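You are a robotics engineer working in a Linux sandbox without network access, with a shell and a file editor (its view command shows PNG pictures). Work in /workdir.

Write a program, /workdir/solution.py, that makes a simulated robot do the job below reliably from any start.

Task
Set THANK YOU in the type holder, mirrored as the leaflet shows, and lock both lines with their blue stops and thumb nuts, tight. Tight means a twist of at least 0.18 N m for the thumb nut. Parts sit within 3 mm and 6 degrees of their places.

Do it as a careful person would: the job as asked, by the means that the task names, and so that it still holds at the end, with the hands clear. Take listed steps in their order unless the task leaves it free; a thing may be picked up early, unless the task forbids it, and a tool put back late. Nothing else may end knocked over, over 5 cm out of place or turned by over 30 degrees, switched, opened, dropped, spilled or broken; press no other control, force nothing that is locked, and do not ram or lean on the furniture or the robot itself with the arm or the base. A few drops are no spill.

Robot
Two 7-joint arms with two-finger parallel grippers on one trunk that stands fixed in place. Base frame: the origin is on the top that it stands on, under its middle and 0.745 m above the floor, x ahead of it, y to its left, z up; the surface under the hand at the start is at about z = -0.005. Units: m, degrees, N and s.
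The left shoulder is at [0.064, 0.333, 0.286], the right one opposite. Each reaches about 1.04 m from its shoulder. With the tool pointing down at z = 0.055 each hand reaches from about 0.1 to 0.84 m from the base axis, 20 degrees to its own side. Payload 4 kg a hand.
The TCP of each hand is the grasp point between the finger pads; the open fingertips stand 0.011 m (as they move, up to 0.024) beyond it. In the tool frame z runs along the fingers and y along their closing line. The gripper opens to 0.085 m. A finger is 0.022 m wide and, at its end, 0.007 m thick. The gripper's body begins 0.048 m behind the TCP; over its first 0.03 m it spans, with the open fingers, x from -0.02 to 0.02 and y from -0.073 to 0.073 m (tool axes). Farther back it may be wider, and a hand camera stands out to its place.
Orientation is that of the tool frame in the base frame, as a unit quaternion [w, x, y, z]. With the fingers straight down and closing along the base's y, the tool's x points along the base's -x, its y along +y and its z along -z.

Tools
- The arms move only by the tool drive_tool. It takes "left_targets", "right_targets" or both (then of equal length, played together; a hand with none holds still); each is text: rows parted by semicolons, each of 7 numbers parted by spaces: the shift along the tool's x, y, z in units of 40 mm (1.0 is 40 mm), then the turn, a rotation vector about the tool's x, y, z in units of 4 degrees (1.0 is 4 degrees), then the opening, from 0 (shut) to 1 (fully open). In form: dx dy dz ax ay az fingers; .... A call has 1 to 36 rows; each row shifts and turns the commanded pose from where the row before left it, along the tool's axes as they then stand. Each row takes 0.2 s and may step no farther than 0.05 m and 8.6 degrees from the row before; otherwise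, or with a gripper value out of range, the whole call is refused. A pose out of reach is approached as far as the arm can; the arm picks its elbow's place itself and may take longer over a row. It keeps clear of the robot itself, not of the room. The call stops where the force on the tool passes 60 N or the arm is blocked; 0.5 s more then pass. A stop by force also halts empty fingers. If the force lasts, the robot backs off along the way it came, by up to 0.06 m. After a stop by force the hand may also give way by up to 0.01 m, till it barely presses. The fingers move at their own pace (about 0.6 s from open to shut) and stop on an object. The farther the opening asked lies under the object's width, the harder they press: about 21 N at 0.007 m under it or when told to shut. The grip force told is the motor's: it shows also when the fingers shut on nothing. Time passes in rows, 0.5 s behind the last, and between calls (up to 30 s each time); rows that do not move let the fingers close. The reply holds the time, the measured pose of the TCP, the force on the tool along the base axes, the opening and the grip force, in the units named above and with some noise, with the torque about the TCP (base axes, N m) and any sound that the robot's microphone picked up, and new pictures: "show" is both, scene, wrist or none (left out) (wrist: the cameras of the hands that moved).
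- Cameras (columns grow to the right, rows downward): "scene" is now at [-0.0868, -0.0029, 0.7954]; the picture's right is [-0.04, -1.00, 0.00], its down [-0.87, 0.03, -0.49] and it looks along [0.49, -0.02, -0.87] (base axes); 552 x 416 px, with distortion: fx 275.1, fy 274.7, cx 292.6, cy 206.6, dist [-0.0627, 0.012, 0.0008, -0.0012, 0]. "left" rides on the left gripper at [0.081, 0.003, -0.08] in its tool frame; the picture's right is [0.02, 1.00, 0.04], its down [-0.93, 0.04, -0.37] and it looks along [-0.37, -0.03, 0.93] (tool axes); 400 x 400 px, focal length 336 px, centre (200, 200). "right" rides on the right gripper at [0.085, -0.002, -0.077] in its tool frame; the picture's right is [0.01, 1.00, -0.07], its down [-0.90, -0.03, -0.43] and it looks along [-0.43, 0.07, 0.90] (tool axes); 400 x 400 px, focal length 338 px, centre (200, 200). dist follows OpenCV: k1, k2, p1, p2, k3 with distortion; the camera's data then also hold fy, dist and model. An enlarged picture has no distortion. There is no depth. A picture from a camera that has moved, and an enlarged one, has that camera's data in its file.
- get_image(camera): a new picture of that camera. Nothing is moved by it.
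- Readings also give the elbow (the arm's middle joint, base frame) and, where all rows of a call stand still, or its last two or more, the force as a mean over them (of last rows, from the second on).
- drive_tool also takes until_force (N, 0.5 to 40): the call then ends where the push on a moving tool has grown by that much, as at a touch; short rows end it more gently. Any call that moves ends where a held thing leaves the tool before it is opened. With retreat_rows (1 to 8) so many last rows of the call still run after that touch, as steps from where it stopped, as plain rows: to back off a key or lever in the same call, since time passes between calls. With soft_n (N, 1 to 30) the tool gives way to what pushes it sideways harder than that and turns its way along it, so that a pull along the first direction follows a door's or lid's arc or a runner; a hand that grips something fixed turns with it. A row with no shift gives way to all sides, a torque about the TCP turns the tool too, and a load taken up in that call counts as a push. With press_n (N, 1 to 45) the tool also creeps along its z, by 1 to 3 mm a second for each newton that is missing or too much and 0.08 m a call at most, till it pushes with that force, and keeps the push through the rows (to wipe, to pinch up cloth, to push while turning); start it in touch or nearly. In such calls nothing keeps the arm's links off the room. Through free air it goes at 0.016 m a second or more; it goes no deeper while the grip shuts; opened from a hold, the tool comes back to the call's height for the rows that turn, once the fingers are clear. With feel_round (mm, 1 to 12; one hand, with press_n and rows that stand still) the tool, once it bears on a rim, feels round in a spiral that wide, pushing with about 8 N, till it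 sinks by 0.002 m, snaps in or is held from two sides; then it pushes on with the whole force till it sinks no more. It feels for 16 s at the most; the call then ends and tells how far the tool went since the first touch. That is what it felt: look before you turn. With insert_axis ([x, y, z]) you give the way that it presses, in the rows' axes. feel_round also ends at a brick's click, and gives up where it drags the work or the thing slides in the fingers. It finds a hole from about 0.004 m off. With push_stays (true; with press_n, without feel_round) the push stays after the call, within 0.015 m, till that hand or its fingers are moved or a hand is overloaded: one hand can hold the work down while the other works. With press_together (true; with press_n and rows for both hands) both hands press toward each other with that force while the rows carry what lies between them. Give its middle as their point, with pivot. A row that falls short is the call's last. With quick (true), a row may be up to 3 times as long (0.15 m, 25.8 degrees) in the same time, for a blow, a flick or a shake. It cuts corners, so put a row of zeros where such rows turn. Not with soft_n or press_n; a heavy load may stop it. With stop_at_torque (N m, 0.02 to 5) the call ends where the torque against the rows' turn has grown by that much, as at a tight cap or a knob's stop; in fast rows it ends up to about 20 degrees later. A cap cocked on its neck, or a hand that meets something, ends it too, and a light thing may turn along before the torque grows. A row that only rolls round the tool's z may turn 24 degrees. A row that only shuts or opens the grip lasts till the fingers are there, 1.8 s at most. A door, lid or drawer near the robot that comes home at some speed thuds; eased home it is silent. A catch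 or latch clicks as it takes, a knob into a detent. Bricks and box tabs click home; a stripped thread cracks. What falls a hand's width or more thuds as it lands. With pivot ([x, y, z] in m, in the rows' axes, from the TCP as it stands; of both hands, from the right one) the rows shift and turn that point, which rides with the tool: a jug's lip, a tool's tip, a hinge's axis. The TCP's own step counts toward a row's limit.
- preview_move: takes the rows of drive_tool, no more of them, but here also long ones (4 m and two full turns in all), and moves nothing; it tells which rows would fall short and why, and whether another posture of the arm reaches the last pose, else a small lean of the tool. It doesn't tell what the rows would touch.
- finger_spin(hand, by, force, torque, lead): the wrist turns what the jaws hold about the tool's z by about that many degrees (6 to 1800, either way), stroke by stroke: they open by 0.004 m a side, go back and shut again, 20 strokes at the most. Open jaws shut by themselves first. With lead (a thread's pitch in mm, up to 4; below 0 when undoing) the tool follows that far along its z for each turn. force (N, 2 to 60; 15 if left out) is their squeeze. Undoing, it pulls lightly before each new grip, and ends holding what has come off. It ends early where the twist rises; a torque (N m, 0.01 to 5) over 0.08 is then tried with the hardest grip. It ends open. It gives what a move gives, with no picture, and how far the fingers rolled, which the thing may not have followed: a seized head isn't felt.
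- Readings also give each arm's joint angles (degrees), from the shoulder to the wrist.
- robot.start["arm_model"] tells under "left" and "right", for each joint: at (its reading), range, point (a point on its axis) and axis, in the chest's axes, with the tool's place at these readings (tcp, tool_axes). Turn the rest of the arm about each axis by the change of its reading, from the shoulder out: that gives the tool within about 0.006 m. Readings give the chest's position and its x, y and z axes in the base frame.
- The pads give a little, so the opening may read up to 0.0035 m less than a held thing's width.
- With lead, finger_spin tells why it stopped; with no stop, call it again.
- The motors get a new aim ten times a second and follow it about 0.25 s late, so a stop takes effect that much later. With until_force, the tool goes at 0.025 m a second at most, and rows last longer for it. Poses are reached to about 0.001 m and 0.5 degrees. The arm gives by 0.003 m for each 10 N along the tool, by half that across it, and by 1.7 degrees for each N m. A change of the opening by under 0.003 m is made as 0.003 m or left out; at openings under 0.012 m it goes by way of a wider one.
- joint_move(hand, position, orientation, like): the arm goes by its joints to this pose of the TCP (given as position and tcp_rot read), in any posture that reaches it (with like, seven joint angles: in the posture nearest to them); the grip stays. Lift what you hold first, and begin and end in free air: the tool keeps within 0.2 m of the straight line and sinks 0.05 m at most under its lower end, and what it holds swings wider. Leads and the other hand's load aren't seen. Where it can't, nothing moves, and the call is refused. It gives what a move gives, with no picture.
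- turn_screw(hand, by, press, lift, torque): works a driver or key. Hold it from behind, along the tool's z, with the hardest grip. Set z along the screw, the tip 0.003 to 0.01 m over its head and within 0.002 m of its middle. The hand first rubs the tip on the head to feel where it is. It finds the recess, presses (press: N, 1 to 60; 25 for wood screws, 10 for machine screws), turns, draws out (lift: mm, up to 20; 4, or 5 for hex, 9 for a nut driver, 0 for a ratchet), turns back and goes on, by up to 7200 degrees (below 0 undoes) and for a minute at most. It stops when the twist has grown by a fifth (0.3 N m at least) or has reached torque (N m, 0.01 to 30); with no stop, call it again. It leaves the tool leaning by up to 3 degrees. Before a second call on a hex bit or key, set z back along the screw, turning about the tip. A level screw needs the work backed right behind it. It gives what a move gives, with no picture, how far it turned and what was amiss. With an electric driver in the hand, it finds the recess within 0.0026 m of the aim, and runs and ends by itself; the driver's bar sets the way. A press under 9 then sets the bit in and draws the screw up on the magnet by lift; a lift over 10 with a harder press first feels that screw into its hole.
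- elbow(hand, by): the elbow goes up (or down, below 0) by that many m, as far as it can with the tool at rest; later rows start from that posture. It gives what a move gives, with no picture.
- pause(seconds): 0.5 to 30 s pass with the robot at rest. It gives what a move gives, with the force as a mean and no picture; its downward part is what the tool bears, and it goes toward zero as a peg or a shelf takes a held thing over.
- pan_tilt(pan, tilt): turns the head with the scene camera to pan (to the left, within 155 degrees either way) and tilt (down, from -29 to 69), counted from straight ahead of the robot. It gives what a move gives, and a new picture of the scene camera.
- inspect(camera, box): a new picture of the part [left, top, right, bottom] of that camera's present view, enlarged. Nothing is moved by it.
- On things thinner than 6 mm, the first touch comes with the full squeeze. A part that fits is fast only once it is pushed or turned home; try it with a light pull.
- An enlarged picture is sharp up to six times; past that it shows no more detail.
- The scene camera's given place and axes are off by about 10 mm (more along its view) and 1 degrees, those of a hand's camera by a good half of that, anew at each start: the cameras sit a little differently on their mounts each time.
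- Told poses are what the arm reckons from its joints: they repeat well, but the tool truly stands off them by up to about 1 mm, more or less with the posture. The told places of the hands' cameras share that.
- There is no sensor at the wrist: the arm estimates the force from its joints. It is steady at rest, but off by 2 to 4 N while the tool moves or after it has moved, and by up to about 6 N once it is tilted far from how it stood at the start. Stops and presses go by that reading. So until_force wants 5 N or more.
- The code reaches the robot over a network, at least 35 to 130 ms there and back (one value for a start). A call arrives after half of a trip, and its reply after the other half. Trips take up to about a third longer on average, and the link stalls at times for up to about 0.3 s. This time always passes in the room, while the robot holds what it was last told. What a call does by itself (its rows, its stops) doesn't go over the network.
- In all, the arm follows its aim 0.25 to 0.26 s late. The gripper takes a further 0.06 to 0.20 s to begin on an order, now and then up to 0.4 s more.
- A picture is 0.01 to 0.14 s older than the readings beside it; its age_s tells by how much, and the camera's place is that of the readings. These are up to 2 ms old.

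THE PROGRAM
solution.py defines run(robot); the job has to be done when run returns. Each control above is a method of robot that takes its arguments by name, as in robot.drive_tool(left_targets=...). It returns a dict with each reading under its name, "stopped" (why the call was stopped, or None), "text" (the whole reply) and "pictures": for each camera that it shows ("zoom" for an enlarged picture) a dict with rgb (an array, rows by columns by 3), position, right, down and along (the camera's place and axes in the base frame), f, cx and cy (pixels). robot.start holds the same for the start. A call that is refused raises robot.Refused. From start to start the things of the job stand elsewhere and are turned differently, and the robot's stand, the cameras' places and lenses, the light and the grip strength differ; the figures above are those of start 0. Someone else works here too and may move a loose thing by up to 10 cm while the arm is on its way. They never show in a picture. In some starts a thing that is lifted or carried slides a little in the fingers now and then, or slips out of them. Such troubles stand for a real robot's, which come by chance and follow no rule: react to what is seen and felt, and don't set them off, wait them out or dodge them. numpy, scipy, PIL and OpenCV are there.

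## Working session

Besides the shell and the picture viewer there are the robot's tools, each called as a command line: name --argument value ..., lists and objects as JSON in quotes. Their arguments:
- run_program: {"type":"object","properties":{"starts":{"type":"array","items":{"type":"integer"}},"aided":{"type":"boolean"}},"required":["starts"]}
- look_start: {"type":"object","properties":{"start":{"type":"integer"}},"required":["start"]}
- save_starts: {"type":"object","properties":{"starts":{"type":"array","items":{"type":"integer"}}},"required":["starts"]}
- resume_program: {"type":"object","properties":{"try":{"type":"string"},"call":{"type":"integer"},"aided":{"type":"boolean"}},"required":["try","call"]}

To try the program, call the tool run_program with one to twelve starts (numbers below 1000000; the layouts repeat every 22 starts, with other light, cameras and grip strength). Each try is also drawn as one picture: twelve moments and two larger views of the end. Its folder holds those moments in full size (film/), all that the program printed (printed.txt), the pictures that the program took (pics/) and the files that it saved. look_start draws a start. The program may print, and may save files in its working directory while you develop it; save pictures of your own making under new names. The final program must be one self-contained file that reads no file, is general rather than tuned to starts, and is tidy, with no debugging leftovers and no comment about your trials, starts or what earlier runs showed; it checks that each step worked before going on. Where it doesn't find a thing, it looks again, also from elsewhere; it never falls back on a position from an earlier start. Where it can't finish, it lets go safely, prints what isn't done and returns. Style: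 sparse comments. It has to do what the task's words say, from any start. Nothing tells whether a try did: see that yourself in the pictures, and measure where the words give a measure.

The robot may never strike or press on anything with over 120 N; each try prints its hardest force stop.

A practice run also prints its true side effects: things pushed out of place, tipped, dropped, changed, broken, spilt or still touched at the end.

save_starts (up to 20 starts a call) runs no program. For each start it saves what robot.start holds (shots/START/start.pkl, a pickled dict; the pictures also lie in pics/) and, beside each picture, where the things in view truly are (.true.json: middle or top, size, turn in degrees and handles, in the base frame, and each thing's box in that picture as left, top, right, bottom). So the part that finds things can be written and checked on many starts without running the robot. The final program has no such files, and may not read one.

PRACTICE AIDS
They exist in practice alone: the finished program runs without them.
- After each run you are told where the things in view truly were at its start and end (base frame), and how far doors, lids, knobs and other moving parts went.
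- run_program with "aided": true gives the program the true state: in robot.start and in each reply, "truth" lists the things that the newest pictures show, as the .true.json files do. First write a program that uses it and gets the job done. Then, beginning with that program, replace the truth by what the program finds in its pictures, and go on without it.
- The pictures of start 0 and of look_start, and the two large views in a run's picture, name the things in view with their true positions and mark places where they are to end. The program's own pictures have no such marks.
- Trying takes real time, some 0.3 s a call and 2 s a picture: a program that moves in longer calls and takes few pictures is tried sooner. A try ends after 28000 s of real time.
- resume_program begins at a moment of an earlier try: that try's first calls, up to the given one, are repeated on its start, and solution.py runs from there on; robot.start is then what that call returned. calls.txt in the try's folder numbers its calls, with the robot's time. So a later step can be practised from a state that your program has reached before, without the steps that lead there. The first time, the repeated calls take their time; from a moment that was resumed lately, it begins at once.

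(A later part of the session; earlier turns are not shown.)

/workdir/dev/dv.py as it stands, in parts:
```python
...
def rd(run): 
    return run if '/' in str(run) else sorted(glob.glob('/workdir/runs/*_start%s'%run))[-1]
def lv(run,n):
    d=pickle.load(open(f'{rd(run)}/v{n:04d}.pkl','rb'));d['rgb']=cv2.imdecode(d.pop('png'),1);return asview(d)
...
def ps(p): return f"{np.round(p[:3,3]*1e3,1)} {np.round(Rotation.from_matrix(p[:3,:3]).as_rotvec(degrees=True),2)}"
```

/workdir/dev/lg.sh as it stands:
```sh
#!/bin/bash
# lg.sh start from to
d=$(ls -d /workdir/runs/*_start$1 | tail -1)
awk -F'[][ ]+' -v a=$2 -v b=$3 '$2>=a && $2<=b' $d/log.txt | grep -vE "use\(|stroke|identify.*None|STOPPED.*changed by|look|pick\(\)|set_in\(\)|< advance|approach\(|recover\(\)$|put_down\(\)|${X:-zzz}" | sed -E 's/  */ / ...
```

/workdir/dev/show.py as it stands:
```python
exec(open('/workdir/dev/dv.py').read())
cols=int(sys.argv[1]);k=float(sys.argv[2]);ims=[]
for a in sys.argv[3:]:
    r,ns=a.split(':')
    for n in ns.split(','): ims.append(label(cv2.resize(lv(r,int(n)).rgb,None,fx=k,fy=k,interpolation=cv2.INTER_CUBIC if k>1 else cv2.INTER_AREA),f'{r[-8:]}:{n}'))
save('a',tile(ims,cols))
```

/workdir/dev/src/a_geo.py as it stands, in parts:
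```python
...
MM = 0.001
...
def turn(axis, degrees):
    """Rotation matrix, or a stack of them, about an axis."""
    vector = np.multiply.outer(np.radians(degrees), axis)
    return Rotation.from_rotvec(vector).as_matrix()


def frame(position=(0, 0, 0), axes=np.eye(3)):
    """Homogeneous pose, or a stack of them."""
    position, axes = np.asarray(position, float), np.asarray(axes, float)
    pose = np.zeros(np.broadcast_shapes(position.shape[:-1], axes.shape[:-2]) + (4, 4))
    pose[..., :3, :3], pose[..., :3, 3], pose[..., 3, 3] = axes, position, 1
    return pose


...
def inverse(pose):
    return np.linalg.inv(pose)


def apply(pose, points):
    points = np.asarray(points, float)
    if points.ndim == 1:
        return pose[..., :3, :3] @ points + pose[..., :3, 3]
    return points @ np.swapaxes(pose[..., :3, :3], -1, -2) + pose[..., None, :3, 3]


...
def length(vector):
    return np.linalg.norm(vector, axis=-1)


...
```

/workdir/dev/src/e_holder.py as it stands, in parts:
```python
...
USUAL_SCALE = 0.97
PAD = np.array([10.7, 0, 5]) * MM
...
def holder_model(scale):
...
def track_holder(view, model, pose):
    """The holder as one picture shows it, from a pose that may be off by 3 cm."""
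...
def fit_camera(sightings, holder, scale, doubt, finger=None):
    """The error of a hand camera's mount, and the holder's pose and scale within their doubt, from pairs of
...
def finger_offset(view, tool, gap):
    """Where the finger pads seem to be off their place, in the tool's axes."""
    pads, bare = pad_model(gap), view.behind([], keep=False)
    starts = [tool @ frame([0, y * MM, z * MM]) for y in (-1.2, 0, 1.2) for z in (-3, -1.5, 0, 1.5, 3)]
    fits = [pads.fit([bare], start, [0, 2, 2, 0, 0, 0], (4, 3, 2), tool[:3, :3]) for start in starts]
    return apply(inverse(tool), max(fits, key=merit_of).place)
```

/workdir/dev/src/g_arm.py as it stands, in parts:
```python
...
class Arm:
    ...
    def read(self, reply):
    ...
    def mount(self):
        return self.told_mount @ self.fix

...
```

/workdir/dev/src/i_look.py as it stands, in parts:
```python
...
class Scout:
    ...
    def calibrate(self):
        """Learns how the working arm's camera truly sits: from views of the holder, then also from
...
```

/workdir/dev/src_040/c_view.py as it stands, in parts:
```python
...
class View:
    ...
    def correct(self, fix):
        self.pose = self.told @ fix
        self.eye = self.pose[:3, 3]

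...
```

```bash
cd /workdir && cat dev/src/e_holder.py | sed -n 60,150p; grep -l "fit_camera" dev/*.py; cat dev/dv.py; N=20 W=170 dev/lg.sh 50 0 36
```

```text
        return cv2.GaussianBlur(image, (0, 0), 1) - cv2.GaussianBlur(image, (0, 0), 0.02 / step)

    grid = level_grid(centre, half + 0.12, step)
    colours, inside = view.rectified(grid)
    tone = band(np.log(colours.astype(np.float32).mean(-1) + 40)) * inside
    patch = level_grid([0, 0, 0], 0.12, step)
    headings = np.arange(0, 360, 4)
    likeness = np.stack([
        cv2.matchTemplate(tone, band(holder_shades(patch @ turn(Z, heading) + HOLDER_MIDDLE)),
                          cv2.TM_CCOEFF_NORMED) for heading in headings])
    edge = len(patch) // 2
    middles = grid[edge:, edge:][:likeness.shape[1], :likeness.shape[2]]
    likeness *= view.shows(view.project(middles))
    found = []
    for _ in range(3):
        k, row, column = np.unravel_index(np.argmax(likeness), likeness.shape)
        pose = frame(middles[row, column], turn(Z, headings[k])) @ frame(-HOLDER_MIDDLE)
        found.append((float(likeness[k, row, column]), pose))
        likeness[:, length(middles - middles[row, column]) < 0.08] = 0
    return found


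def track_holder(view, model, pose):
    """The holder as one picture shows it, from a pose that may be off by 3 cm."""
    middle = apply(pose, HOLDER_MIDDLE)
    edges = EdgeMap(view, middle, 0.03)
    starts = [edges.slide(model, shifted(pose, (view.eye - middle) * share)).pose
              for share in (-0.05, 0, 0.05)]
    return max((model.fit([view], start, [15, 15, 15, 3, 3, 4], (8, 6, 5, 4, 3, 2)) for start in starts),
               key=merit_of)


def fit_camera(sightings, holder, scale, doubt, finger=None):
    """The error of a hand camera's mount, and the holder's pose and scale within their doubt, from pairs of
    a picture and the holder as it shows there. `finger` is a point as told and as seen by the camera."""
    marks, seen = holder_model(1.0).strokes[::6, 0], []
    for view, sighting in sightings:
        points = apply(sighting.pose, sighting.shape.strokes[::6, 0])
        seen.append((view, marks[view.sees(points)], view.project(points[view.sees(points)])))
    spreads = np.array([8 * MM] * 3 + [0.015] * 3 + doubt + ([0.4 * MM] * 3 + [8e-4] * 3) * len(seen))

    def misses(scaled):
        values, rows = scaled * spreads, [scaled]
        for (view, points, pixels), slack in zip(seen, values[13:].reshape(-1, 6)):
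            view.correct(nudge(values) @ nudge(slack))
            drawn = view.project(apply(holder @ nudge(values[6:]), points * (scale + values[12])))
            rows.append((drawn - pixels).ravel() / 0.4)
        if finger:
            rows.append(np.cross(apply(inverse(nudge(values)), finger[0]), unit(finger[1])) / (0.08 * MM))
        return np.concatenate(rows)

    values = least_squares(misses, np.zeros(len(spreads)), loss="soft_l1", f_scale=2).x * spreads
    return nudge(values), holder @ nudge(values[6:]), scale + values[12]


def finger_offset(view, tool, gap):
    """Where the finger pads seem to be off their place, in the tool's axes."""
    pads, bare = pad_model(gap), view.behind([], keep=False)
    starts = [tool @ frame([0, y * MM, z * MM]) for y in (-1.2, 0, 1.2) for z in (-3, -1.5, 0, 1.5, 3)]
    fits = [pads.fit([bare], start, [0, 2, 2, 0, 0, 0], (4, 3, 2), tool[:3, :3]) for start in starts]
    return apply(inverse(tool), max(fits, key=merit_of).place)
dev/final_035.py
dev/final_040.py
dev/t10.py
dev/t43.py
dev/t44.py
dev/t8.py
import glob,json,os,sys,pickle
for f in sorted(glob.glob('/workdir/dev/src/[a-y]_*.py')): exec(compile(open(f).read(),f,'exec'))
np.set_printoptions(suppress=True,precision=4,linewidth=170)
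def loadpic(f):
    d=json.load(open(f[:-4]+'.json'));d['rgb']=cv2.imread(f)[:,:,::-1].copy();return d
def lastrun(start=None):
    return sorted(glob.glob('/workdir/runs/*'+('' if start is None else '_start%d'%start)))[-1]
def save(name,rgb): cv2.imwrite('/workdir/dev/'+name+'.png',np.ascontiguousarray(rgb[:,:,::-1]))
def tile(ims,cols):
    h=max(i.shape[0] for i in ims);w=max(i.shape[1] for i in ims)
    ims=[np.pad(i,((0,h-i.shape[0]),(0,w-i.shape[1]),(0,0))) for i in ims]
    while len(ims)%cols: ims.append(ims[0]*0)
    return np.vstack([np.hstack(ims[i:i+cols]) for i in range(0,len(ims),cols)])
def asview(d):
    v=View.__new__(View);v.__dict__.update(d);v._tones={};return v
def rd(run): 
    return run if '/' in str(run) else sorted(glob.glob('/workdir/runs/*_start%s'%run))[-1]
def lv(run,n):
    d=pickle.load(open(f'{rd(run)}/v{n:04d}.pkl','rb'));d['rgb']=cv2.imdecode(d.pop('png'),1);return asview(d)
def overlay(v,f,size=None,col=(255,0,0),k=1):
    im=cv2.resize(v.rgb,None,fx=k,fy=k,interpolation=cv2.INTER_CUBIC)
    for f in (f if isinstance(f,list) else [f]):
      if f:
        P=apply(f.pose,f.shape.strokes[f.shape.facing(v,f.pose),0])
        for q in v.project(P[v.sees(P)]): cv2.circle(im,tuple(np.rint((q+.5)*k-.5).astype(int)),1,col,-1)
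    return im if size is None else cv2.resize(im,(size,size),interpolation=cv2.INTER_AREA)
def label(im,t):
    im=np.ascontiguousarray(im).copy();cv2.putText(im,str(t),(2,14),0,.45,(0,0,0),3);cv2.putText(im,str(t),(2,14),0,.45,(255,255,255),1);return im
def ps(p): return f"{np.round(p[:3,3]*1e3,1)} {np.round(Rotation.from_matrix(p[:3,:3]).as_rotvec(degrees=True),2)}"
[ 3] get_ready()
[ 4] take_posture([363.4 590.6 450. ]h40.7l0.0)  j[-38 13 4 66 -1 102 1] 
[ 7] take_posture([ 416.2 -148.1 450. ]h27.0l0.0)  j[ 27 13 1 66 0 102 0] 
[ 7] find_holder(view)
[ 8] travel([-76.8 705.9 450. ]h110.0l0.0)  j[-86 14 34 66 -8 102 8] 
[ 9] travel([149.9 202.7 397. ]h81.2l14.0)  j[ 66 23 -21 65 7 80 -4] 
[ 10] find_leaflet()
[ 11] travel([ 52.7 79.8 500.4]h65.9l28.0)  j[ 52 3 -23 75 -23 88 -8] 
[ 13] travel([ 64.4 169.8 489.5]h46.0l28.0)  j[ 60 16 -22 62 -16 86 -36] 
[ 15] travel([-18.1 265.4 516. ]h123.2l28.0)  j[ 76 33 -33 33 2 95 24] 
[ 16] note_leaflet([view12, view14, view16], 0, 0.02) = [[-21.3 308.6 0. ]h88.0l60.0, 0.426] 
[ 16] < find_leaflet = [view12, view14, view16] 
[ 16] calibrate()
[ 17] travel([166.1 293.3 162.7]h-17.8l14.0)  j[ 73 54 -2 48 -12 82 -89] 
[ 19] travel([153.4 104.8 218.5]h18.7l28.0)  j[ 56 10 -18 122 -12 22 -42] 
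[ 21] travel([163.7 209.4 157.5]h79.0l14.0)  j[ 63 34 -21 93 14 42 -10] 
[ 23] travel([134.4 172.9 141.5]h81.1l28.0)  j[ 65 26 -18 118 18 10 -14] 
[ 26] travel([206.3 246.8 220.1]h99.9l28.0)  j[ 56 37 -10 78 -24 58 51] 
[ 28] travel([178.7 200.1 157. ]h162.4l14.0)  j[ 60 37 -17 87 -3 51 90] 
[ 29] feel_holder([140.7 328.6 13.7]h93.9l0.0)
```

```bash
cd /workdir && cat dev/t44.py; grep -n "def pad_model" -A14 dev/src/*.py; grep -n "^PAD" dev/src/*.py; sed -n 1,110p dev/src/g_arm.py; grep -h "feel_holder" runs/046_*/log.txt | cut -c1-120
```

```text
exec(open('/workdir/dev/t43.py').read().split("def one(run)")[0])
def one(run):
    try:
        layout,mount,shots,holder=load(run)
        scale,finger,fix,out=USUAL_SCALE,None,np.eye(4),[]
        doubt=[0.03]*3+[0,0,.1,.1]
        for stage in range(5):
            if stage==2:
                holder=holder.copy(); e=holder[2,3]; holder[2,3]=true_table(layout)+BODY_HEIGHT*scale*MM; doubt[2]=0; e-=holder[2,3]
            if stage>2:
                offset=np.median([finger_offset(*s) for s in shots],0); out.append(offset[1:]*1e3)
                if length(offset)<3*MM: finger=apply(inverse(mount),PAD),apply(inverse(mount@fix),PAD+offset)
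            s=[(v,track_holder(v,holder_model(scale),holder)) for v,_,_ in shots]
            s=[p for p in s if p[1].share>0.68]
            assert len(s)>1
            fix,holder,scale=fit_camera(s,holder,scale,doubt,finger)
            for v,_,_ in shots: v.correct(fix)
        pads=pad_model(0.035)
        sh=np.median([pads.fit([v.behind([],keep=False)],t,[0,.5,.5,0,0,0],(2,2),t[:3,:3]).share for v,t,_ in shots])
        return length(out[0]),length(out[1]),sh,f"{run[14:]} e{e*1e3:.1f} {np.round(out,1).tolist()} sh{sh:.2f} sc{scale:.3f} fix{np.round(fix[:3,3]*1e3,1)}"
    except Exception as e: return None
if __name__=='__main__':
    runs=[r for r in sorted(glob.glob('/workdir/runs/0[2-4]*_start*')) if r[14:17] in '024 025 026 027 028 029 030 035 036 040']
    with Pool(2) as p: R=[r for r in p.map(one,runs,1) if r]
    print(len(R),np.percentile([r[:3] for r in R],[10,50,80,90,95],axis=0).T)
    for r in sorted(R)[-14:]+[r for r in R if '123' in r[3]]: print(r[3])
dev/src/e_holder.py:37:def pad_model(gap):
dev/src/e_holder.py-38-    """The grey strips that the finger pads turn toward the hand's camera, in the tool frame."""
dev/src/e_holder.py-39-    y, tip = gap / 2 / MM, tip_reach(gap) / MM
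dev/src/e_holder.py-40-    strips = [np.roll(outline(ys, (tip - 36.1, tip - 2), 10.7), 1, 1)
dev/src/e_holder.py-41-              for ys in ((y + 1.6, y + 6.9), (-y - 6.9, -y - 1.6))]
dev/src/e_holder.py-42-    return Model({sense: [strip[k:k + 2] for strip in strips for k in (sense, sense + 2)]
dev/src/e_holder.py-43-                  for sense in (0, 1)}, 0.8, 1.0)
dev/src/e_holder.py-44-
dev/src/e_holder.py-45-
dev/src/e_holder.py-46-def holder_shades(points):
dev/src/e_holder.py-47-    """Rough brightness of the holder and the table round it."""
dev/src/e_holder.py-48-    x, y = points[..., 0] / MM / USUAL_SCALE, abs(points[..., 1]) / MM / USUAL_SCALE
dev/src/e_holder.py-49-    channel = (-CHANNEL_LENGTH, 0), CHANNEL_Y[0] + CHANNEL_WIDTH * np.array([-0.5, 0.5])
dev/src/e_holder.py-50-    shade = np.ones(x.shape, np.float32)
dev/src/e_holder.py-51-    for xs, ys, value in ((FLANGE_X, FLANGE_Y, 0.1), (BODY_X, BODY_Y, 0.4),
dev/src/e_holder.py:15:PAD = np.array([10.7, 0, 5]) * MM

# ---------------------------------------------------------------- motion

CRUISE = 0.09
DETOURS = sorted(itertools.product((0, 0.03, 0.07, 0.12, 0.2, 0.28), (0, -0.06, 0.06, -0.14, 0.14, -0.25)),
                 key=lambda detour: detour[0] + abs(detour[1]))


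class Setback(Exception):
    """A step did not work; it may be tried again."""


class Arm:
    """One arm, with the pose last commanded (aim) and its latest readings."""

    def __init__(self, robot, side):
        self.robot, self.side = robot, side
        self.sign = 1 if side == "left" else -1
        self.base = np.array(robot.start["arm_model"][side]["point"][0]) * [1, 1, 0]
        self.read(robot.start)
        self.aim, self.gap = self.pose, min(self.opening, FULL_GAP)
        picture = robot.start["pictures"].get(side) or robot.get_image(camera=side)["pictures"][side]
        self.lens = View(picture)
        self.told_mount = inverse(self.pose) @ self.lens.told
        self.fix = np.eye(4)
        self.holder = None
        self.park = from_polar(self.base, [110 * self.sign, 0.4, TALLEST + 0.15, 0, 0, 0])
        self.working = False

    def read(self, reply):
        def reading(name):
            return np.array(reply[f"{self.side}_{name}"], float)

        axes = Rotation.from_quat(np.roll(reading("tcp_rot"), -1)).as_matrix()
        self.pose = frame(reading("position"), axes)
        self.joints, self.elbow = reading("joint angles"), reading("elbow")
        self.force, self.opening = reading("wrist_force"), float(reading("opening"))
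        return reply

    def mount(self):
        return self.told_mount @ self.fix

    def rods(self):
        """Where this arm is in the other's way. The working arm is parked before the other moves."""
        tool = self.park if self.working else self.pose
        elbow = elbow_up(self.base, tool)[1] if self.working else self.elbow
        shoulder, wrist = self.base + SHOULDER_Z * Z, apply(tool, -HAND * Z)
        return [(shoulder, elbow, 0.062), (elbow, wrist, 0.06), (wrist, apply(tool, -0.04 * Z), 0.09)]

    def rows(self, poses, step, swing):
        """Rows that lead from the aim through the poses, and the pose after each row."""
        rows, stations, here = [], [], self.aim
        for goal in poses:
            way = goal[:3, 3] - here[:3, 3]
            spin = Rotation.from_matrix(here[:3, :3].T @ goal[:3, :3]).as_rotvec()
            count = int(np.ceil(max(length(way) / step, np.degrees(length(spin)) / swing, 1)))
            for _ in range(count):
                shift = here[:3, :3].T @ way / count
                numbers = [*shift / 0.04, *np.degrees(spin) / count / 4, self.gap / FULL_GAP]
                rows.append(" ".join(f"{number:.5f}" for number in numbers))
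                here = here @ nudge([*shift, *spin / count])
                stations.append(here)
        return rows, stations

    def drive(self, poses, step=0.035, swing=7.5, gap=None, touching=False, **options):
        """Drives through the poses, and tells if it stopped at a touch. In free air the arm is
        left to settle, and the next move is reckoned from where it then stands."""
        if gap is not None:
            self.gap = float(np.clip(gap, 0, FULL_GAP))
        rows, stations = self.rows([*poses] + [poses[-1]] * (0 if touching else 2), step, swing)
        for first in range(0, len(rows), 36):
            targets = {f"{self.side}_targets": ";".join(rows[first:first + 36])}
            stopped = self.read(self.robot.drive_tool(**targets, **options))["stopped"]
            goal = stations[first:first + 36][-1]
            ended = first + 36 >= len(rows)
            miss = max(length((self.pose - goal)[:3, 3]) / (5 * MM), angle_between(self.pose, goal) / 2)
            short = miss > (1 if ended else 3)
            self.aim = self.pose if stopped or (short or ended) and not touching else goal
            if stopped and options:
                return True
            if stopped or short and not touching:
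                raise Setback(stopped or f"the {self.side} arm fell short")
        return False

    def feel(self, goal):
        """Creeps toward a pose, and gives the pose at which a touch stopped it twice, if any."""
        for _ in range(5):
            before = self.pose
            if not self.drive([goal], step=0.0015, touching=True, until_force=6):
                break
            if length((self.pose - before)[:3, 3]) < 0.5 * MM:
                return self.pose
        return None

    def set_gap(self, gap):
        self.drive([self.aim] * 2, gap=gap, touching=True)

    def raise_elbow(self):
        if abs(self.joints[2]) > 20:
            rise = elbow_up(self.base, self.pose)[1][2] - self.elbow[2]
            if rise > 0.01:
                with suppress(self.robot.Refused):
                    self.read(self.robot.elbow(hand=self.side, by=rise))

    def take_posture(self, tool):
        """Goes by the joints to a pose, in the posture that the plans reckon with."""
        like = elbow_up(self.base, tool)[0] * [-self.sign, 1, 1, 1, self.sign, 1, self.sign]
        orientation = np.roll(Rotation.from_matrix(tool[:3, :3]).as_quat(), 1)
        reply = self.read(self.robot.joint_move(hand=self.side, position=tool[:3, 3].tolist(),
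                                                orientation=orientation.tolist(), like=like.tolist()))
[  30     67s]   feel_holder(pose[ 389.7 -435.6   15.3]h-48.4l0.0)
[  35     86s]   < feel_holder = -0.005742 at pose[ 378.7 -423.8  105.6]h-97.9l0.6 F[-0.7 -1.1 -1.9] open5.3 
[  30     60s]   feel_holder(pose[140.4 327.9  12.1]h94.2l0.0)
[  35     77s]   < feel_holder = -0.0001249 at pose[151.5 188.2 102.7]h63.5l0.1 F[ 1.   0.5 -1.1] open5.3 
[ 211    472s]       feel_holder(pose[140.4 327.1  11.7]h94.4l0.0)
[ 217    490s]       < feel_holder = -0.0003439 at pose[153.2 185.8 104.6]h-2.4l27.9 F[ 3.7 -1.  -2.6] open6.0 
[  30     73s]   feel_holder(pose[ 388.  -396.4    9.4]h-38.6l0.0)
[  35     90s]   < feel_holder = 0.000994 at pose[ 348.6 -365.1   99.3]h-51.8l0.2 F[ 1.   0.  -0.2] open5.3 
[ 338    663s]       feel_holder(pose[ 387.2 -396.     9.8]h-38.9l0.0)
[ 343    683s]       < feel_holder = 0.0003839 at pose[ 278.8 -308.1  100.2]h-165.6l0.2 F[ 0.2  0.8 -0.6] open4.4 
[  32     81s]   feel_holder(pose[ 290.1 -455.1   12.4]h-50.9l0.0)
[  37    100s]   < feel_holder = -0.001001 at pose[ 281.1 -443.5  102.9]h-108.6l0.0 F[ 0.1  1.  -2. ] open4.8 
[ 235    506s]       feel_holder(pose[ 289.8 -454.5   10.9]h-50.8l0.0)
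[ 240    523s]       < feel_holder = 0.0001929 at pose[ 202.3 -346.2  101.6]h-53.4l0.3 F[ 0.4 -1.8 -0.4] open6.0 
[  30     66s]   feel_holder(pose[ 393.8 -493.5   15.3]h-45.3l0.0)
[  35     85s]   < feel_holder = -0.0005423 at pose[ 382.6 -483.   105.5]h-106.0l0.1 F[-1.1  0.4 -1.9] open5.3 
[ 305    570s]       feel_holder(pose[ 395.3 -494.1   14.4]h-45.2l0.0)
[ 311    590s]       < feel_holder = -0.0001363 at pose[ 291.1 -399.2  106.5]h-167.8l14.0 F[ 0.1 -0.2  1.4] open5.5 
[  30     74s]   feel_holder(pose[ 359.4 -359.4   14.9]h-42.0l0.0)
[  35     92s]   < feel_holder = -0.001943 at pose[ 347.5 -350.   105.3]h-85.8l0.3 F[-0.4  0.4 -0.6] open4.8 
[ 416    862s]       feel_holder(pose[ 358.8 -360.3   12.9]h-42.2l0.0)
[ 421    880s]       < feel_holder = 0.000393 at pose[ 255.1 -266.6  103.2]h-106.3l0.1 F[-0.3  0.  -0.2] open5.1 
[  29     62s]   feel_holder(pose[140.7 328.6  13.7]h93.9l0.0)
[  35     83s]   < feel_holder = -0.001454 at pose[150.1 188.7 103.5]h-17.0l0.5 F[-1.2  1.7 -1.4] open4.1 
[ 334    746s]       feel_holder(pose[139.9 327.7  13.2]h94.5l0.0)
[ 340    765s]       < feel_holder = -0.00151 at pose[154.1 189.9 106. ]h-41.0l28.1 F[2.4 0.4 0.6] open5.6 
[  30     68s]   feel_holder(pose[ 385.6 -475.    11. ]h-46.3l0.0)
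[  35     85s]   < feel_holder = -0.0005296 at pose[ 374.7 -464.4  101.2]h-43.8l0.2 F[ 0.9 -0.8 -1. ] open5.6 
[ 408    807s]       feel_holder(pose[ 385.5 -474.2   10.8]h-46.1l0.0)
[ 413    827s]       < feel_holder = -0.00117 at pose[ 295.7 -372.4  102.6]h-147.5l14.0 F[-1.1  1.1  0.6] open5.6 
```

```bash
cd /workdir && cat dev/t43.py; sed -n 110,127p dev/src/g_arm.py; sed -n 1,75p dev/src/c_view.py
```

```text
exec(open('/workdir/dev/t42.py').read().split("if __name__")[0])
from multiprocessing import Pool
def true_table(layout):
    zs=[]
    for f in glob.glob(f'/workdir/shots/{layout}/pics/*.true.json'):
        j=json.load(open(f)); j=j if isinstance(j,list) else j.get('things',j)
        zs+=[t['centre'][2]-t['size'][2]/2 for t in j if 'spacing' in t['name'] or 'nut' in t['name']]
    return np.median(zs) if zs else np.nan
def load(run):
    layout=int(run.split('start')[1])%22
    st=pickle.load(open(f'/workdir/shots/{run.split("start")[1]}/start.pkl','rb'))
    fs=calib_shots(run); side=fs[-1][:-4].split('_')[-1]
    tool0=frame(st[side+'_position'],Rotation.from_quat(np.roll(st[side+'_tcp_rot'],-1)).as_matrix())
    mount=inverse(tool0)@View(loadpic(f'{run}/pics/000_{side}.png')).told
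    vs=[View(loadpic(f)) for f in fs[:-1]]
    vs=[v for v in vs[-6:] if v.eye[2]<0.40]
    shots=[(v.behind(hand_screens(v.told@inverse(mount),0.035)),v.told@inverse(mount),0.035) for v in vs]
    best=None
    for v,_,_ in shots[:3]:
        mid=v.at_height(apply(v.pose,Z),0.012)
        f=track_holder(v,holder_model(USUAL_SCALE),spot_holder(v,mid,0.09,0.003)[0][1])
        if best is None or f.share>best[0].share: best=f,v
    f,v=best
    holder=frame(v.at_height(apply(f.pose,HOLDER_MIDDLE),0.012),turn(Z,bearing(f.pose[:,0])))@frame(-HOLDER_MIDDLE)
    return layout,mount,shots,holder
def one(run):
    try:
        layout,mount,shots,holder=load(run)
        scale,finger,fix,out=USUAL_SCALE,None,np.eye(4),[]
        for wf in (False,False,True,True):
            if wf:
                offset=np.median([finger_offset(*s) for s in shots],0); out.append(f'off{np.round(offset[1:]*1e3,1)}')
                if length(offset)<3*MM: finger=apply(inverse(mount),PAD),apply(inverse(mount@fix),PAD+offset)
            s=[(v,track_holder(v,holder_model(scale),holder)) for v,_,_ in shots]
            s=[p for p in s if p[1].share>0.68]
            fix,holder,scale=fit_camera(s,holder,scale,[0.03]*3+[0,0,.1,.1],finger)
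            for v,_,_ in shots: v.correct(fix)
            err=(holder[2,3]-BODY_HEIGHT*scale*MM-true_table(layout))*1e3
            out.append(f'n{len(s)} e{err:.1f}')
        return abs(err),f"{run[14:]} {' '.join(out[1:])} sc{scale:.3f} fix{np.round(fix[:3,3]*1e3,1)}"
    except Exception as e: return np.nan,f'{run} {e!r}'
if __name__=='__main__':
    runs=[r for r in sorted(glob.glob('/workdir/runs/0[2-4]*_start*')) if r[14:17] in '024 025 026 027 028 029 030 035 036 040']
    with Pool(os.cpu_count()) as p: R=p.map(one,runs,1)
    R=[r for r in R if np.isfinite(r[0])]
    print(len(R),np.percentile([r[0] for r in R],[50,80,90,95]))
    for r in sorted(R)[-12:]: print(r[1])
                                                orientation=orientation.tolist(), like=like.tolist()))
        self.aim = self.pose if reply["stopped"] else tool

    def photo(self):
        picture = self.robot.get_image(camera=self.side)["pictures"][self.side]
        return View(picture, self.fix, hand_screens(self.pose, self.opening))

    def close_up(self, point, radius=0.045):
        """An enlarged picture of the ball of that radius round a point."""
        lens = self.lens
        lens.told = self.pose @ self.told_mount
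        lens.correct(self.fix)
        half = int(np.clip(radius * lens.pixels_per_m(point), lens.width / 12 + 1, lens.width / 2))
        u, v = np.clip(lens.project(point), half, lens.width - half).astype(int).tolist()
        reply = self.robot.inspect(camera=self.side, box=[u - half, v - half, u + half, v + half])
        return View(reply["pictures"]["zoom"], self.fix, hand_screens(self.pose, self.opening))



# ---------------------------------------------------------------- pictures

class View:
    """A picture with its camera. `fix` corrects the told camera pose, in the camera's axes."""

    def __init__(self, picture, fix=np.eye(4), screens=()):
        self.rgb = np.asarray(picture["rgb"], np.uint8)
        self.height, self.width = self.rgb.shape[:2]
        axes = np.column_stack([picture[key] for key in ("right", "down", "along")])
        self.told = frame(picture["position"], Rotation.from_matrix(axes).as_matrix())
        self.focal = np.array([picture["f"], picture.get("fy", picture["f"])], float)
        self.centre = np.array([picture["cx"], picture["cy"]], float) - 0.5
        self.distortion = picture.get("dist")
        self.screens = list(screens)
        self._tones = {}
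        self.correct(fix)

    def correct(self, fix):
        self.pose = self.told @ fix
        self.eye = self.pose[:3, 3]

    def behind(self, boxes, keep=True):
        """The same picture, with other things known to block the view."""
        view = copy.copy(self)
        view.screens = self.screens * keep + list(boxes)
        return view

    def project(self, points):
        local = (np.asarray(points) - self.eye) @ self.pose[:3, :3]
        flat = local[..., :2] / np.maximum(local[..., 2:], 1e-3)
        if self.distortion is not None:
            square = np.minimum(np.sum(flat ** 2, -1, keepdims=True), 2.5)
            flat = flat * (1 + self.distortion[0] * square + self.distortion[1] * square ** 2)
        return self.centre + self.focal * flat

    def shows(self, pixels, margin=2):
        return np.all((pixels >= margin) & (pixels < [self.width - margin, self.height - margin]), -1)

    def sees(self, points, margin=4):
        return self.shows(self.project(points), margin) & ~screened(points, self.eye, self.screens)

    def rays(self, pixels):
        flat = (np.asarray(pixels, float) - self.centre) / self.focal
        return unit(np.concatenate([flat, np.ones_like(flat[..., :1])], -1)) @ self.pose[:3, :3].T

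    def at_height(self, point, z):
        """Where the line of sight through a point has the height z."""
        ray = np.asarray(point) - self.eye
        return self.eye + ray * (z - self.eye[2]) / ray[..., 2:]

    def pixels_per_m(self, point):
        return self.focal[0] / max((point - self.eye) @ self.pose[:3, 2], 0.02)

    def tones(self, blur):
        """Smoothed logarithmic colours, in which an edge is as strong in shade as in light."""
        if blur not in self._tones:
            smooth = cv2.GaussianBlur(self.rgb.astype(np.float32), (0, 0), blur)
            self._tones[blur] = np.log(smooth + 40)
        return self._tones[blur]

    def rectified(self, points):
        """The colours at a grid of points, and which of the points are in the picture."""
        pixels = self.project(points)
        return sample(self.rgb, pixels), self.shows(pixels)


def sample(image, pixels):
    pixels = np.clip(pixels, -9, 9999).astype(np.float32)
    return cv2.remap(image, pixels[..., 0], pixels[..., 1], cv2.INTER_LINEAR,
                     borderMode=cv2.BORDER_REPLICATE)


def level_grid(centre, half, step):
    ticks = np.arange(-half, half + step / 2, step)
```

```bash
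cd /workdir && cat > dev/t46.py <<'EOF'
exec(open('/workdir/dev/dv.py').read())
import re
from multiprocessing import Pool
def calibs(run):
    L=open(run+'/log.txt').read().split('\n'); out=[]
    for i,l in enumerate(L):
        if l.rstrip().endswith('calibrate()'): a=int(l[1:5])
        m=re.search(r'feel_holder\(pose\[([^]]*)\]h([-0-9.]*)',l)
        if m: b=int(l[1:5]); h=frame(np.array(m[1].split(),float)*MM,turn(Z,float(m[2])))
        m=re.search(r'< feel_holder = ([-0-9.e]*)',l)
        if m: out.append((a,b,h,float(m[1])))
    return out
def shots_of(run,a,b):
    vs=[lv(run,n) for n in range(a+1,b+1) if os.path.exists(f'{run}/v{n:04d}.pkl')]
    return [(v,v.tool,v.opening) for v in vs]
def one(job):
    run,(a,b,holder,rise)=job
    shots=shots_of(run,a,b); mount=inverse(shots[0][1])@shots[0][0].told
    scale,finger,fix,out=USUAL_SCALE,None,np.eye(4),[f'{run} {shots[0][0].side} n{len(shots)}']
    doubt=[0.03]*3+[0,0,.1,.1]; z=holder[2,3]+rise
    for stage in range(6):
        o=''
        if stage==2: holder=holder.copy(); holder[2,3]=z; doubt[2]=0
        if stage>2:
            offs=np.array([finger_offset(*s) for s in shots]); offset=np.median(offs,0); o=str(np.round(offs[:,1:].T*1e3,1).tolist())
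            if length(offset)<3*MM: finger=apply(inverse(mount),PAD),apply(inverse(mount@fix),PAD+offset)
        s=[(v,track_holder(v,holder_model(scale),holder)) for v,_,_ in shots]
        s=[p for p in s if p[1].share>0.68]
        fix,holder,scale=fit_camera(s,holder,scale,doubt,finger)
        for v,_,_ in shots: v.correct(fix)
        if stage: out.append(f'  n{len(s)} sc{scale:.3f} {ps(fix)} {np.round(holder[:3,3]*1e3,1)} {o}')
    return '\n'.join(out)
if __name__=='__main__':
    jobs=[(r,c) for s in sys.argv[1:] for r in [rd(s)] for c in calibs(r)]
    with Pool(2) as p:
        for r in p.imap(one,jobs): print(r)
EOF
python3 dev/t46.py 50 182 61
```

```text
/workdir/runs/046_start50 right n6
  n6 sc0.953 [  6.2   3.4 -13. ] [-0.11 -0.32  0.57] [140.8 328.6  13.9] 
  n6 sc0.953 [  6.    2.9 -11.1] [-0.12 -0.29  0.51] [140.5 328.9  12.2] 
  n6 sc0.951 [  6.5   2.8 -10.6] [-0.13 -0.31  0.48] [140.6 328.7  12.2] [[-0.4, -0.6, -0.5, -0.5, -0.6, -0.4], [0.0, -0.5, -0.2, 0.2, -0.5, -0.6]]
  n6 sc0.951 [  6.5   2.8 -10.6] [-0.14 -0.31  0.47] [140.6 328.7  12.2] [[0.0, -0.1, -0.0, -0.1, -0.1, 0.1], [0.4, -0.2, 0.1, 0.6, -0.2, -0.3]]
  n6 sc0.951 [  6.4   2.8 -10.6] [-0.12 -0.29  0.45] [140.6 328.7  12.2] [[0.0, -0.1, 0.0, -0.1, -0.1, 0.1], [0.4, -0.2, 0.1, 0.6, -0.1, -0.3]]
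/workdir/runs/046_start50 left n6
  n6 sc0.952 [-3.5 -7.7  9.5] [0.1  0.19 0.19] [139.5 327.9  12.8] 
  n6 sc0.952 [-3.6 -8.1 10.5] [0.1  0.2  0.16] [139.4 327.9  11.7] 
  n6 sc0.948 [-2.6 -8.1 11.7] [0.09 0.11 0.25] [139.4 327.4  11.7] [[-0.9, -0.7, -1.1, -1.0, -0.8, -0.9], [-0.9, -0.9, -0.8, -0.8, -0.4, -0.3]]
  n6 sc0.949 [-2.6 -8.1 11.6] [0.1  0.11 0.22] [139.3 327.4  11.7] [[-0.1, 0.1, -0.3, -0.1, 0.0, -0.0], [-0.2, -0.2, 2.5, -0.1, 0.3, 0.3]]
  n6 sc0.949 [-2.6 -8.1 11.5] [0.09 0.11 0.25] [139.4 327.4  11.7] [[-0.1, 0.1, -0.3, -0.2, 0.0, -0.0], [-0.4, -0.3, 1.6, -0.2, 0.2, 0.2]]
/workdir/runs/046_start182 right n6
  n6 sc0.954 [ 4.  -0.1 -5.9] [-0.31 -0.42  0.42] [140.4 328.   12.1] 
  n6 sc0.954 [ 4.  -0.1 -5.7] [-0.32 -0.42  0.42] [140.4 328.   12. ] 
  n6 sc0.951 [ 3.9 -0.5 -4.7] [-0.33 -0.41  0.44] [140.5 327.9  12. ] [[-0.1, 0.1, 0.1, -0.1, -0.2, 0.1], [-0.6, -0.8, -1.1, -1.0, -0.8, -1.1]]
  n6 sc0.951 [ 3.9 -0.5 -4.8] [-0.33 -0.42  0.44] [140.5 327.9  12. ] [[-0.1, 0.1, 0.1, -0.1, -0.2, 0.1], [0.3, 0.1, -0.2, -0.1, 0.1, -0.2]]
  n6 sc0.951 [ 3.9 -0.5 -4.9] [-0.33 -0.42  0.43] [140.5 328.   12. ] [[-0.1, 0.1, 0.1, -0.1, -0.2, 0.1], [0.3, 0.0, -0.0, -0.1, 0.0, -0.3]]
/workdir/runs/046_start182 left n6
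  n6 sc0.954 [-8.5 -0.   4.6] [-0.42  0.01 -0.38] [140.3 327.4  11.5] 
  n6 sc0.954 [-8.5 -0.1  4.8] [-0.42  0.01 -0.39] [140.3 327.4  11.4] 
  n6 sc0.949 [-8.3 -0.4  6.2] [-0.43 -0.01 -0.35] [140.4 327.   11.4] [[0.0, -0.3, -0.2, -0.1, -0.3, 0.0], [-1.0, -0.8, -1.1, -1.1, -1.0, -1.1]]
  n6 sc0.949 [-8.4 -0.3  6.1] [-0.43  0.   -0.37] [140.3 327.   11.4] [[0.2, -0.1, -0.0, 0.1, -0.1, 0.2], [0.1, 0.3, -0.0, 0.0, 0.1, 0.0]]
  n6 sc0.949 [-8.4 -0.3  6.1] [-0.43  0.   -0.36] [140.3 327.   11.4] [[0.2, -0.1, -0.1, 0.1, -0.1, 0.2], [-0.0, 0.2, -0.1, -0.1, 0.0, -0.1]]
/workdir/runs/046_start61 right n6
  n6 sc0.982 [1.4 2.6 5.7] [0.42 0.29 0.24] [ 385.6 -475.    11. ] 
  n6 sc0.982 [1.4 2.5 6.2] [0.41 0.29 0.23] [ 385.5 -475.    10.5] 
  n6 sc0.979 [2.  2.  6.9] [0.4  0.26 0.27] [ 385.5 -475.4   10.5] [[-0.6, -0.1, -0.5, -0.5, -0.6, -0.5], [-0.9, -0.9, -1.0, -0.6, -1.3, -0.8]]
  n6 sc0.979 [2.  2.  6.9] [0.39 0.26 0.28] [ 385.4 -475.4   10.5] [[-0.1, 0.4, -0.0, -0.0, -0.1, 0.0], [-0.0, -0.1, -0.1, 0.2, -0.5, 0.1]]
  n6 sc0.979 [2.  2.  6.9] [0.4  0.26 0.27] [ 385.4 -475.4   10.5] [[-0.1, 0.4, -0.0, -0.0, -0.1, 0.0], [-0.0, -0.1, -0.1, 0.2, -0.4, 0.1]]
/workdir/runs/046_start61 left n6
  n6 sc0.981 [-0.1 -5.7  4.6] [-0.05  0.26  0.07] [ 384.8 -474.7   10.1] 
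  n6 sc0.982 [-0.1 -5.8  4.9] [-0.04  0.25  0.08] [ 384.9 -474.9    9.6] 
  n6 sc0.976 [-0.1 -6.2  6.6] [-0.06  0.25  0.06] [ 384.6 -474.7    9.6] [[0.1, -0.1, -0.0, 0.0, 0.1, -0.0], [-1.5, -1.4, -1.8, -1.6, -1.3, -1.0]]
  n6 sc0.979 [-0.5 -6.8  5.8] [-0.19  0.34 -0.32] [ 385.2 -474.6    9.6] [[0.1, -0.1, -0.1, 0.1, 0.1, -0.0], [-0.2, 0.0, 1.1, -0.2, 0.1, 0.4]]
  n6 sc0.978 [-0.5 -6.8  6.1] [-0.19  0.34 -0.32] [ 385.2 -474.6    9.6] [[0.1, -0.1, -0.0, 0.0, 0.1, -0.0], [-0.3, -0.2, -0.7, -0.5, -0.2, 0.1]]
```

```bash
cd /workdir && python3 dev/show.py 3 1 50:396,401,612,637,646,601 && python3 -c "
import cv2;print(cv2.imread('dev/a.png').shape)"; awk -F'[][ ]+' '$2>=637 && $2<=646' runs/046_start50/log.txt | cut -c1-260
```

```text
(800, 1200, 3)
[ 637   1290s]     check_hold() = view637 grip pose[-12.7  -0.1  26.5]h180.0l30.4 
[ 639   1297s]       STOPPED drive_tool stopped in row 17 (left hand): the force on the tool changed by as much as was asked; the commanded pose now lies on the row's line, as far along as the tool got
[ 639   1297s]     lower(pose[125.7 212.5  41.8]h-85.5l30.4, False) = 0.001441 at pose[126.1 212.9  43.2]h-85.7l30.4 F[ 2.  -2.4 -0.7] open20.4 
[ 643   1312s]     close_line(pose[121.5 265.1  41.8]h-85.5l30.4, [-0.0798  0.9968  0.    ]) = None at pose[121.7 260.8  42.3]h-85.7l30.6 F[2.8 0.  4.5] open20.4 
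[ 646   1316s]     SLOT the A of line 1 view646 True [-0.31  0.2 ] dz0.0 a0.4 s0.90 short0.0
[ 646   1316s]   < set_in = True  (3.6s)
[ 646   1316s] < advance = True  (6.7s)
[ 646   1316s] advance(the N of line 1)
[ 646   1316s]   find(N, None) = <N [294.2 592.2   5.3] yaw120.9 tilt0 s1.00 m38>  
[ 646   1316s]   choose_plan(the N of line 1) = <plan left c57 grip[17.6  0.  24.4] lean30 -> the N of line 1>  (3.7s)
[ 646   1316s]   use(left) = None  
[ 646   1316s]   approach()
```

View /workdir/dev/a.png

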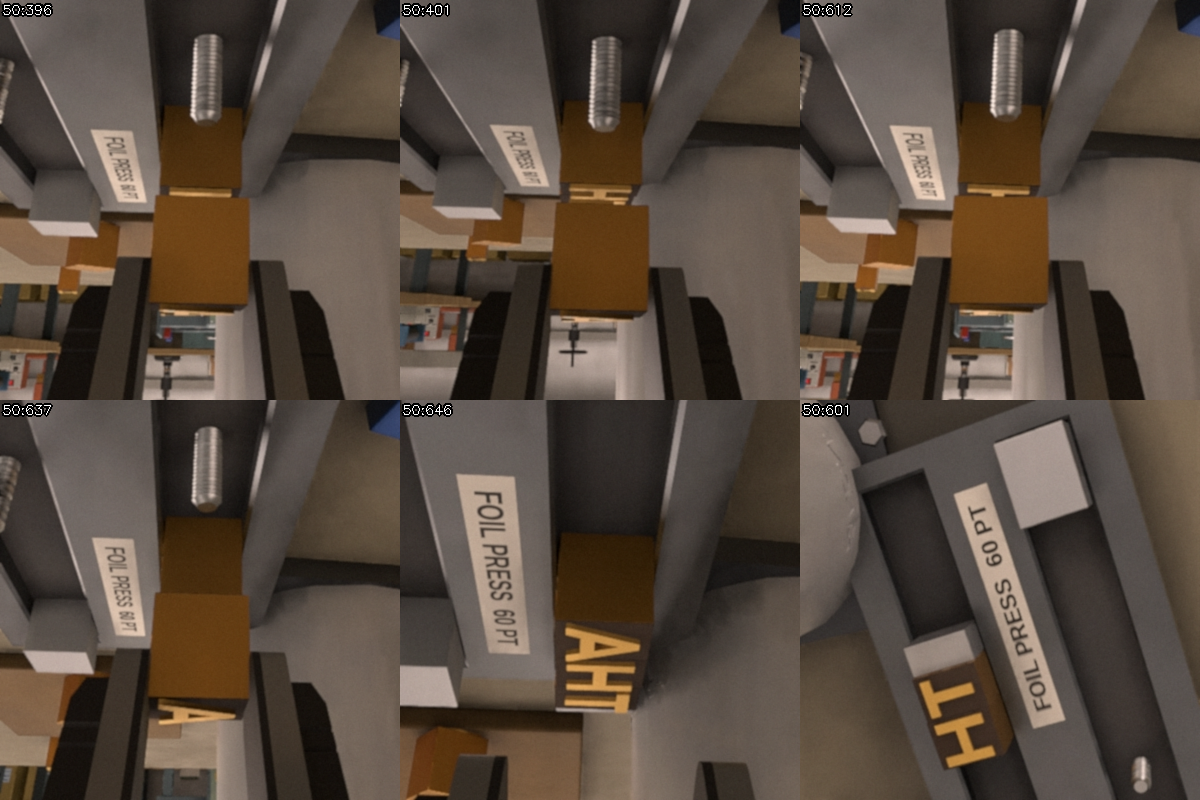

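```bash
cd /workdir && N=50 W=150 X='travel\(' dev/lg.sh 61 418 570 | grep -v "id = " 
```

```text
[ 418] < approach !! the stop is not as it was
[ 419] recover()  
[ 419] advance(the stop of line 2)
[ 419] find(stop, [ 0.0983 -0.1764 0.0018])
[ 419] survey(., 0.36)
[ 423] < survey = True 
[ 423] < find = <stop [ 95.8 -175.5 1.8] yaw174.9 tilt0 s1.00 m127> 
[ 423] choose_plan(the stop of line 2) = <plan left c42 grip[ 5.5 0. 26.3] lean20 -> the stop of line 2> 
[ 427] < approach = <stop [ 95.2 -175.6 1.8] yaw174.9 tilt0 s1.00 m127> 
[ 429] reach_in([ 89.7 -175.1 28.2]h174.9l20.0)  at [ 89.3 -175.1 28.1]h174.9l19.8 F[1.4 1. 0.3] open31.6 
[ 431] < pick  at [ 89.4 -175.2 67.6]h174.9l19.8 F[ 0.9 2.8 -1.2] open21.1 
[ 435] check_hold() = view435 grip [ 5.8 0.5 26.7]h0.0l19.3 
[ 437] lower([ 301.3 -421.3 38.8]h-46.3l19.3, True) = 0.005116 at [ 301.1 -422.1 43.9]h-46.1l19.6 F[0.3 1.8 0.4] open21.1 
[ 440] check_hold() = view440 grip [ 5.7 0.3 26.7]h0.1l19.7 
[ 442] lower([ 300.6 -420.3 38.8]h-46.2l19.7, True) = 0.005205 at [ 300.8 -421.2 44. ]h-46.0l19.6 F[1.5 1.4 1.7] open21.1 
[ 445] check_hold() = view445 grip [ 5.6 0.2 26.8]h0.2l19.6 
[ 447] lower([ 302.1 -422.1 38.9]h-46.2l19.6, True) = 0.004907 at [ 301.5 -422. 43.8]h-46.2l19.7 F[0.7 1.4 1.6] open21.1 
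[ 450] check_hold() = view450 grip [ 5.3 0.1 27. ]h0.2l20.3 
[ 452] lower([ 301.7 -420.2 39.1]h-46.1l20.3, True) = 0.004476 at [ 301.3 -421. 43.6]h-46.2l20.3 F[-1.8 0.1 1.5] open21.1 
[ 455] check_hold() = view455 grip [ 5.2 0.2 27.2]h0.2l20.3 
[ 457] lower([ 300.5 -421.7 39.2]h-46.1l20.3, True) = 0.004153 at [ 300.9 -421.2 43.4]h-46.1l20.5 F[-0.7 2.6 0. ] open21.1 
[ 460] check_hold() = view460 grip [ 5.3 0.2 27.1]h0.3l20.2 
[ 462] lower([ 299.8 -419.3 39.2]h-46.1l20.2, True) = 0.01596 at [ 300.6 -420.3 55.2]h-46.1l20.3 F[-0.6 2.3 -0.2] open21.1 
[ 465] check_hold() = view465 grip [ 3.3 0.4 25.1]h0.3l28.5 
[ 467] lower([ 301.4 -421. 37.2]h-46.0l28.5, True) = 0.01947 at [ 300.2 -420.9 56.7]h-46.3l28.5 F[-1.6 3.6 0.8] open21.1 
[ 473] check_hold() = view473 grip [ 3.3 0.6 25.1]h0.3l28.5 
[ 475] lower([ 208. -210. 26.9]h-159.7l28.5, True) = 0.001957 at [ 208.8 -210.4 28.9]h-159.5l28.6 F[3.8 1.8 0.3] open21.1 
[ 477] < put_down = False 
[ 477] < recover = False 
[ 477] audit([the long of line 2, the Y of line 2, the O of line 2, the U of line 2])
[ 479] SLOT the long of line 2 view479 True [0.27 0.37] dz-0.0 a0.3 s0.97 short0.0
[ 479] SLOT the Y of line 2 view479 True [-0.13 0.08] dz-0.0 a0.7 s0.98 short0.0
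[ 479] SLOT the O of line 2 view479 True [-0.19 -0.4 ] dz0.0 a0.1 s0.94 short0.0
[ 479] SLOT the U of line 2 view479 False [-2.67 1.41] dz-0.0 a1.2 s0.36 short0.0
[ 481] SLOT the U of line 2 view481 False [-0.14 1.12] dz-0.0 a0.6 s0.41 short0.0
[ 483] SLOT the U of line 2 view483 False [-0.37 0.09] dz-0.0 a0.3 s0.32 short0.0
[ 483] < audit = False 
[ 483] advance(the U of line 2)
[ 483] find(U, None) = <U [ 320.1 -441.6 14.4] yaw-46.3 tilt0 s0.96 m103> 
[ 483] choose_plan(the U of line 2) = <plan right c26 grip[-5.9 0. 24. ] lean0 -> the U of line 2> 
[ 491] < approach !! the U is not as it was
[ 492] recover()  
[ 492] advance(the U of line 2)
[ 492] find(U, [ 0.3201 -0.4416 0.0144])
[ 492] search_holder(., [ 0.3201 -0.4416 0.0144], [0.15 0.3 0. ])
```

```bash
cd /workdir && ls runs/046_start61/v04[3-9]*.pkl runs/046_start61/v05[0-7]*.pkl | sed 's/.*v0//; s/.pkl//' | tr '\n' ' '
```

```text
435 440 445 450 455 460 465 473 479 481 483 489 491 494 496 498 500 502 504 506 508 510 511 512 513 514 515 516 517 518 520 521 522 523 525 527 534 540 542 545 546 548 550 557 565 567 573 575 
```

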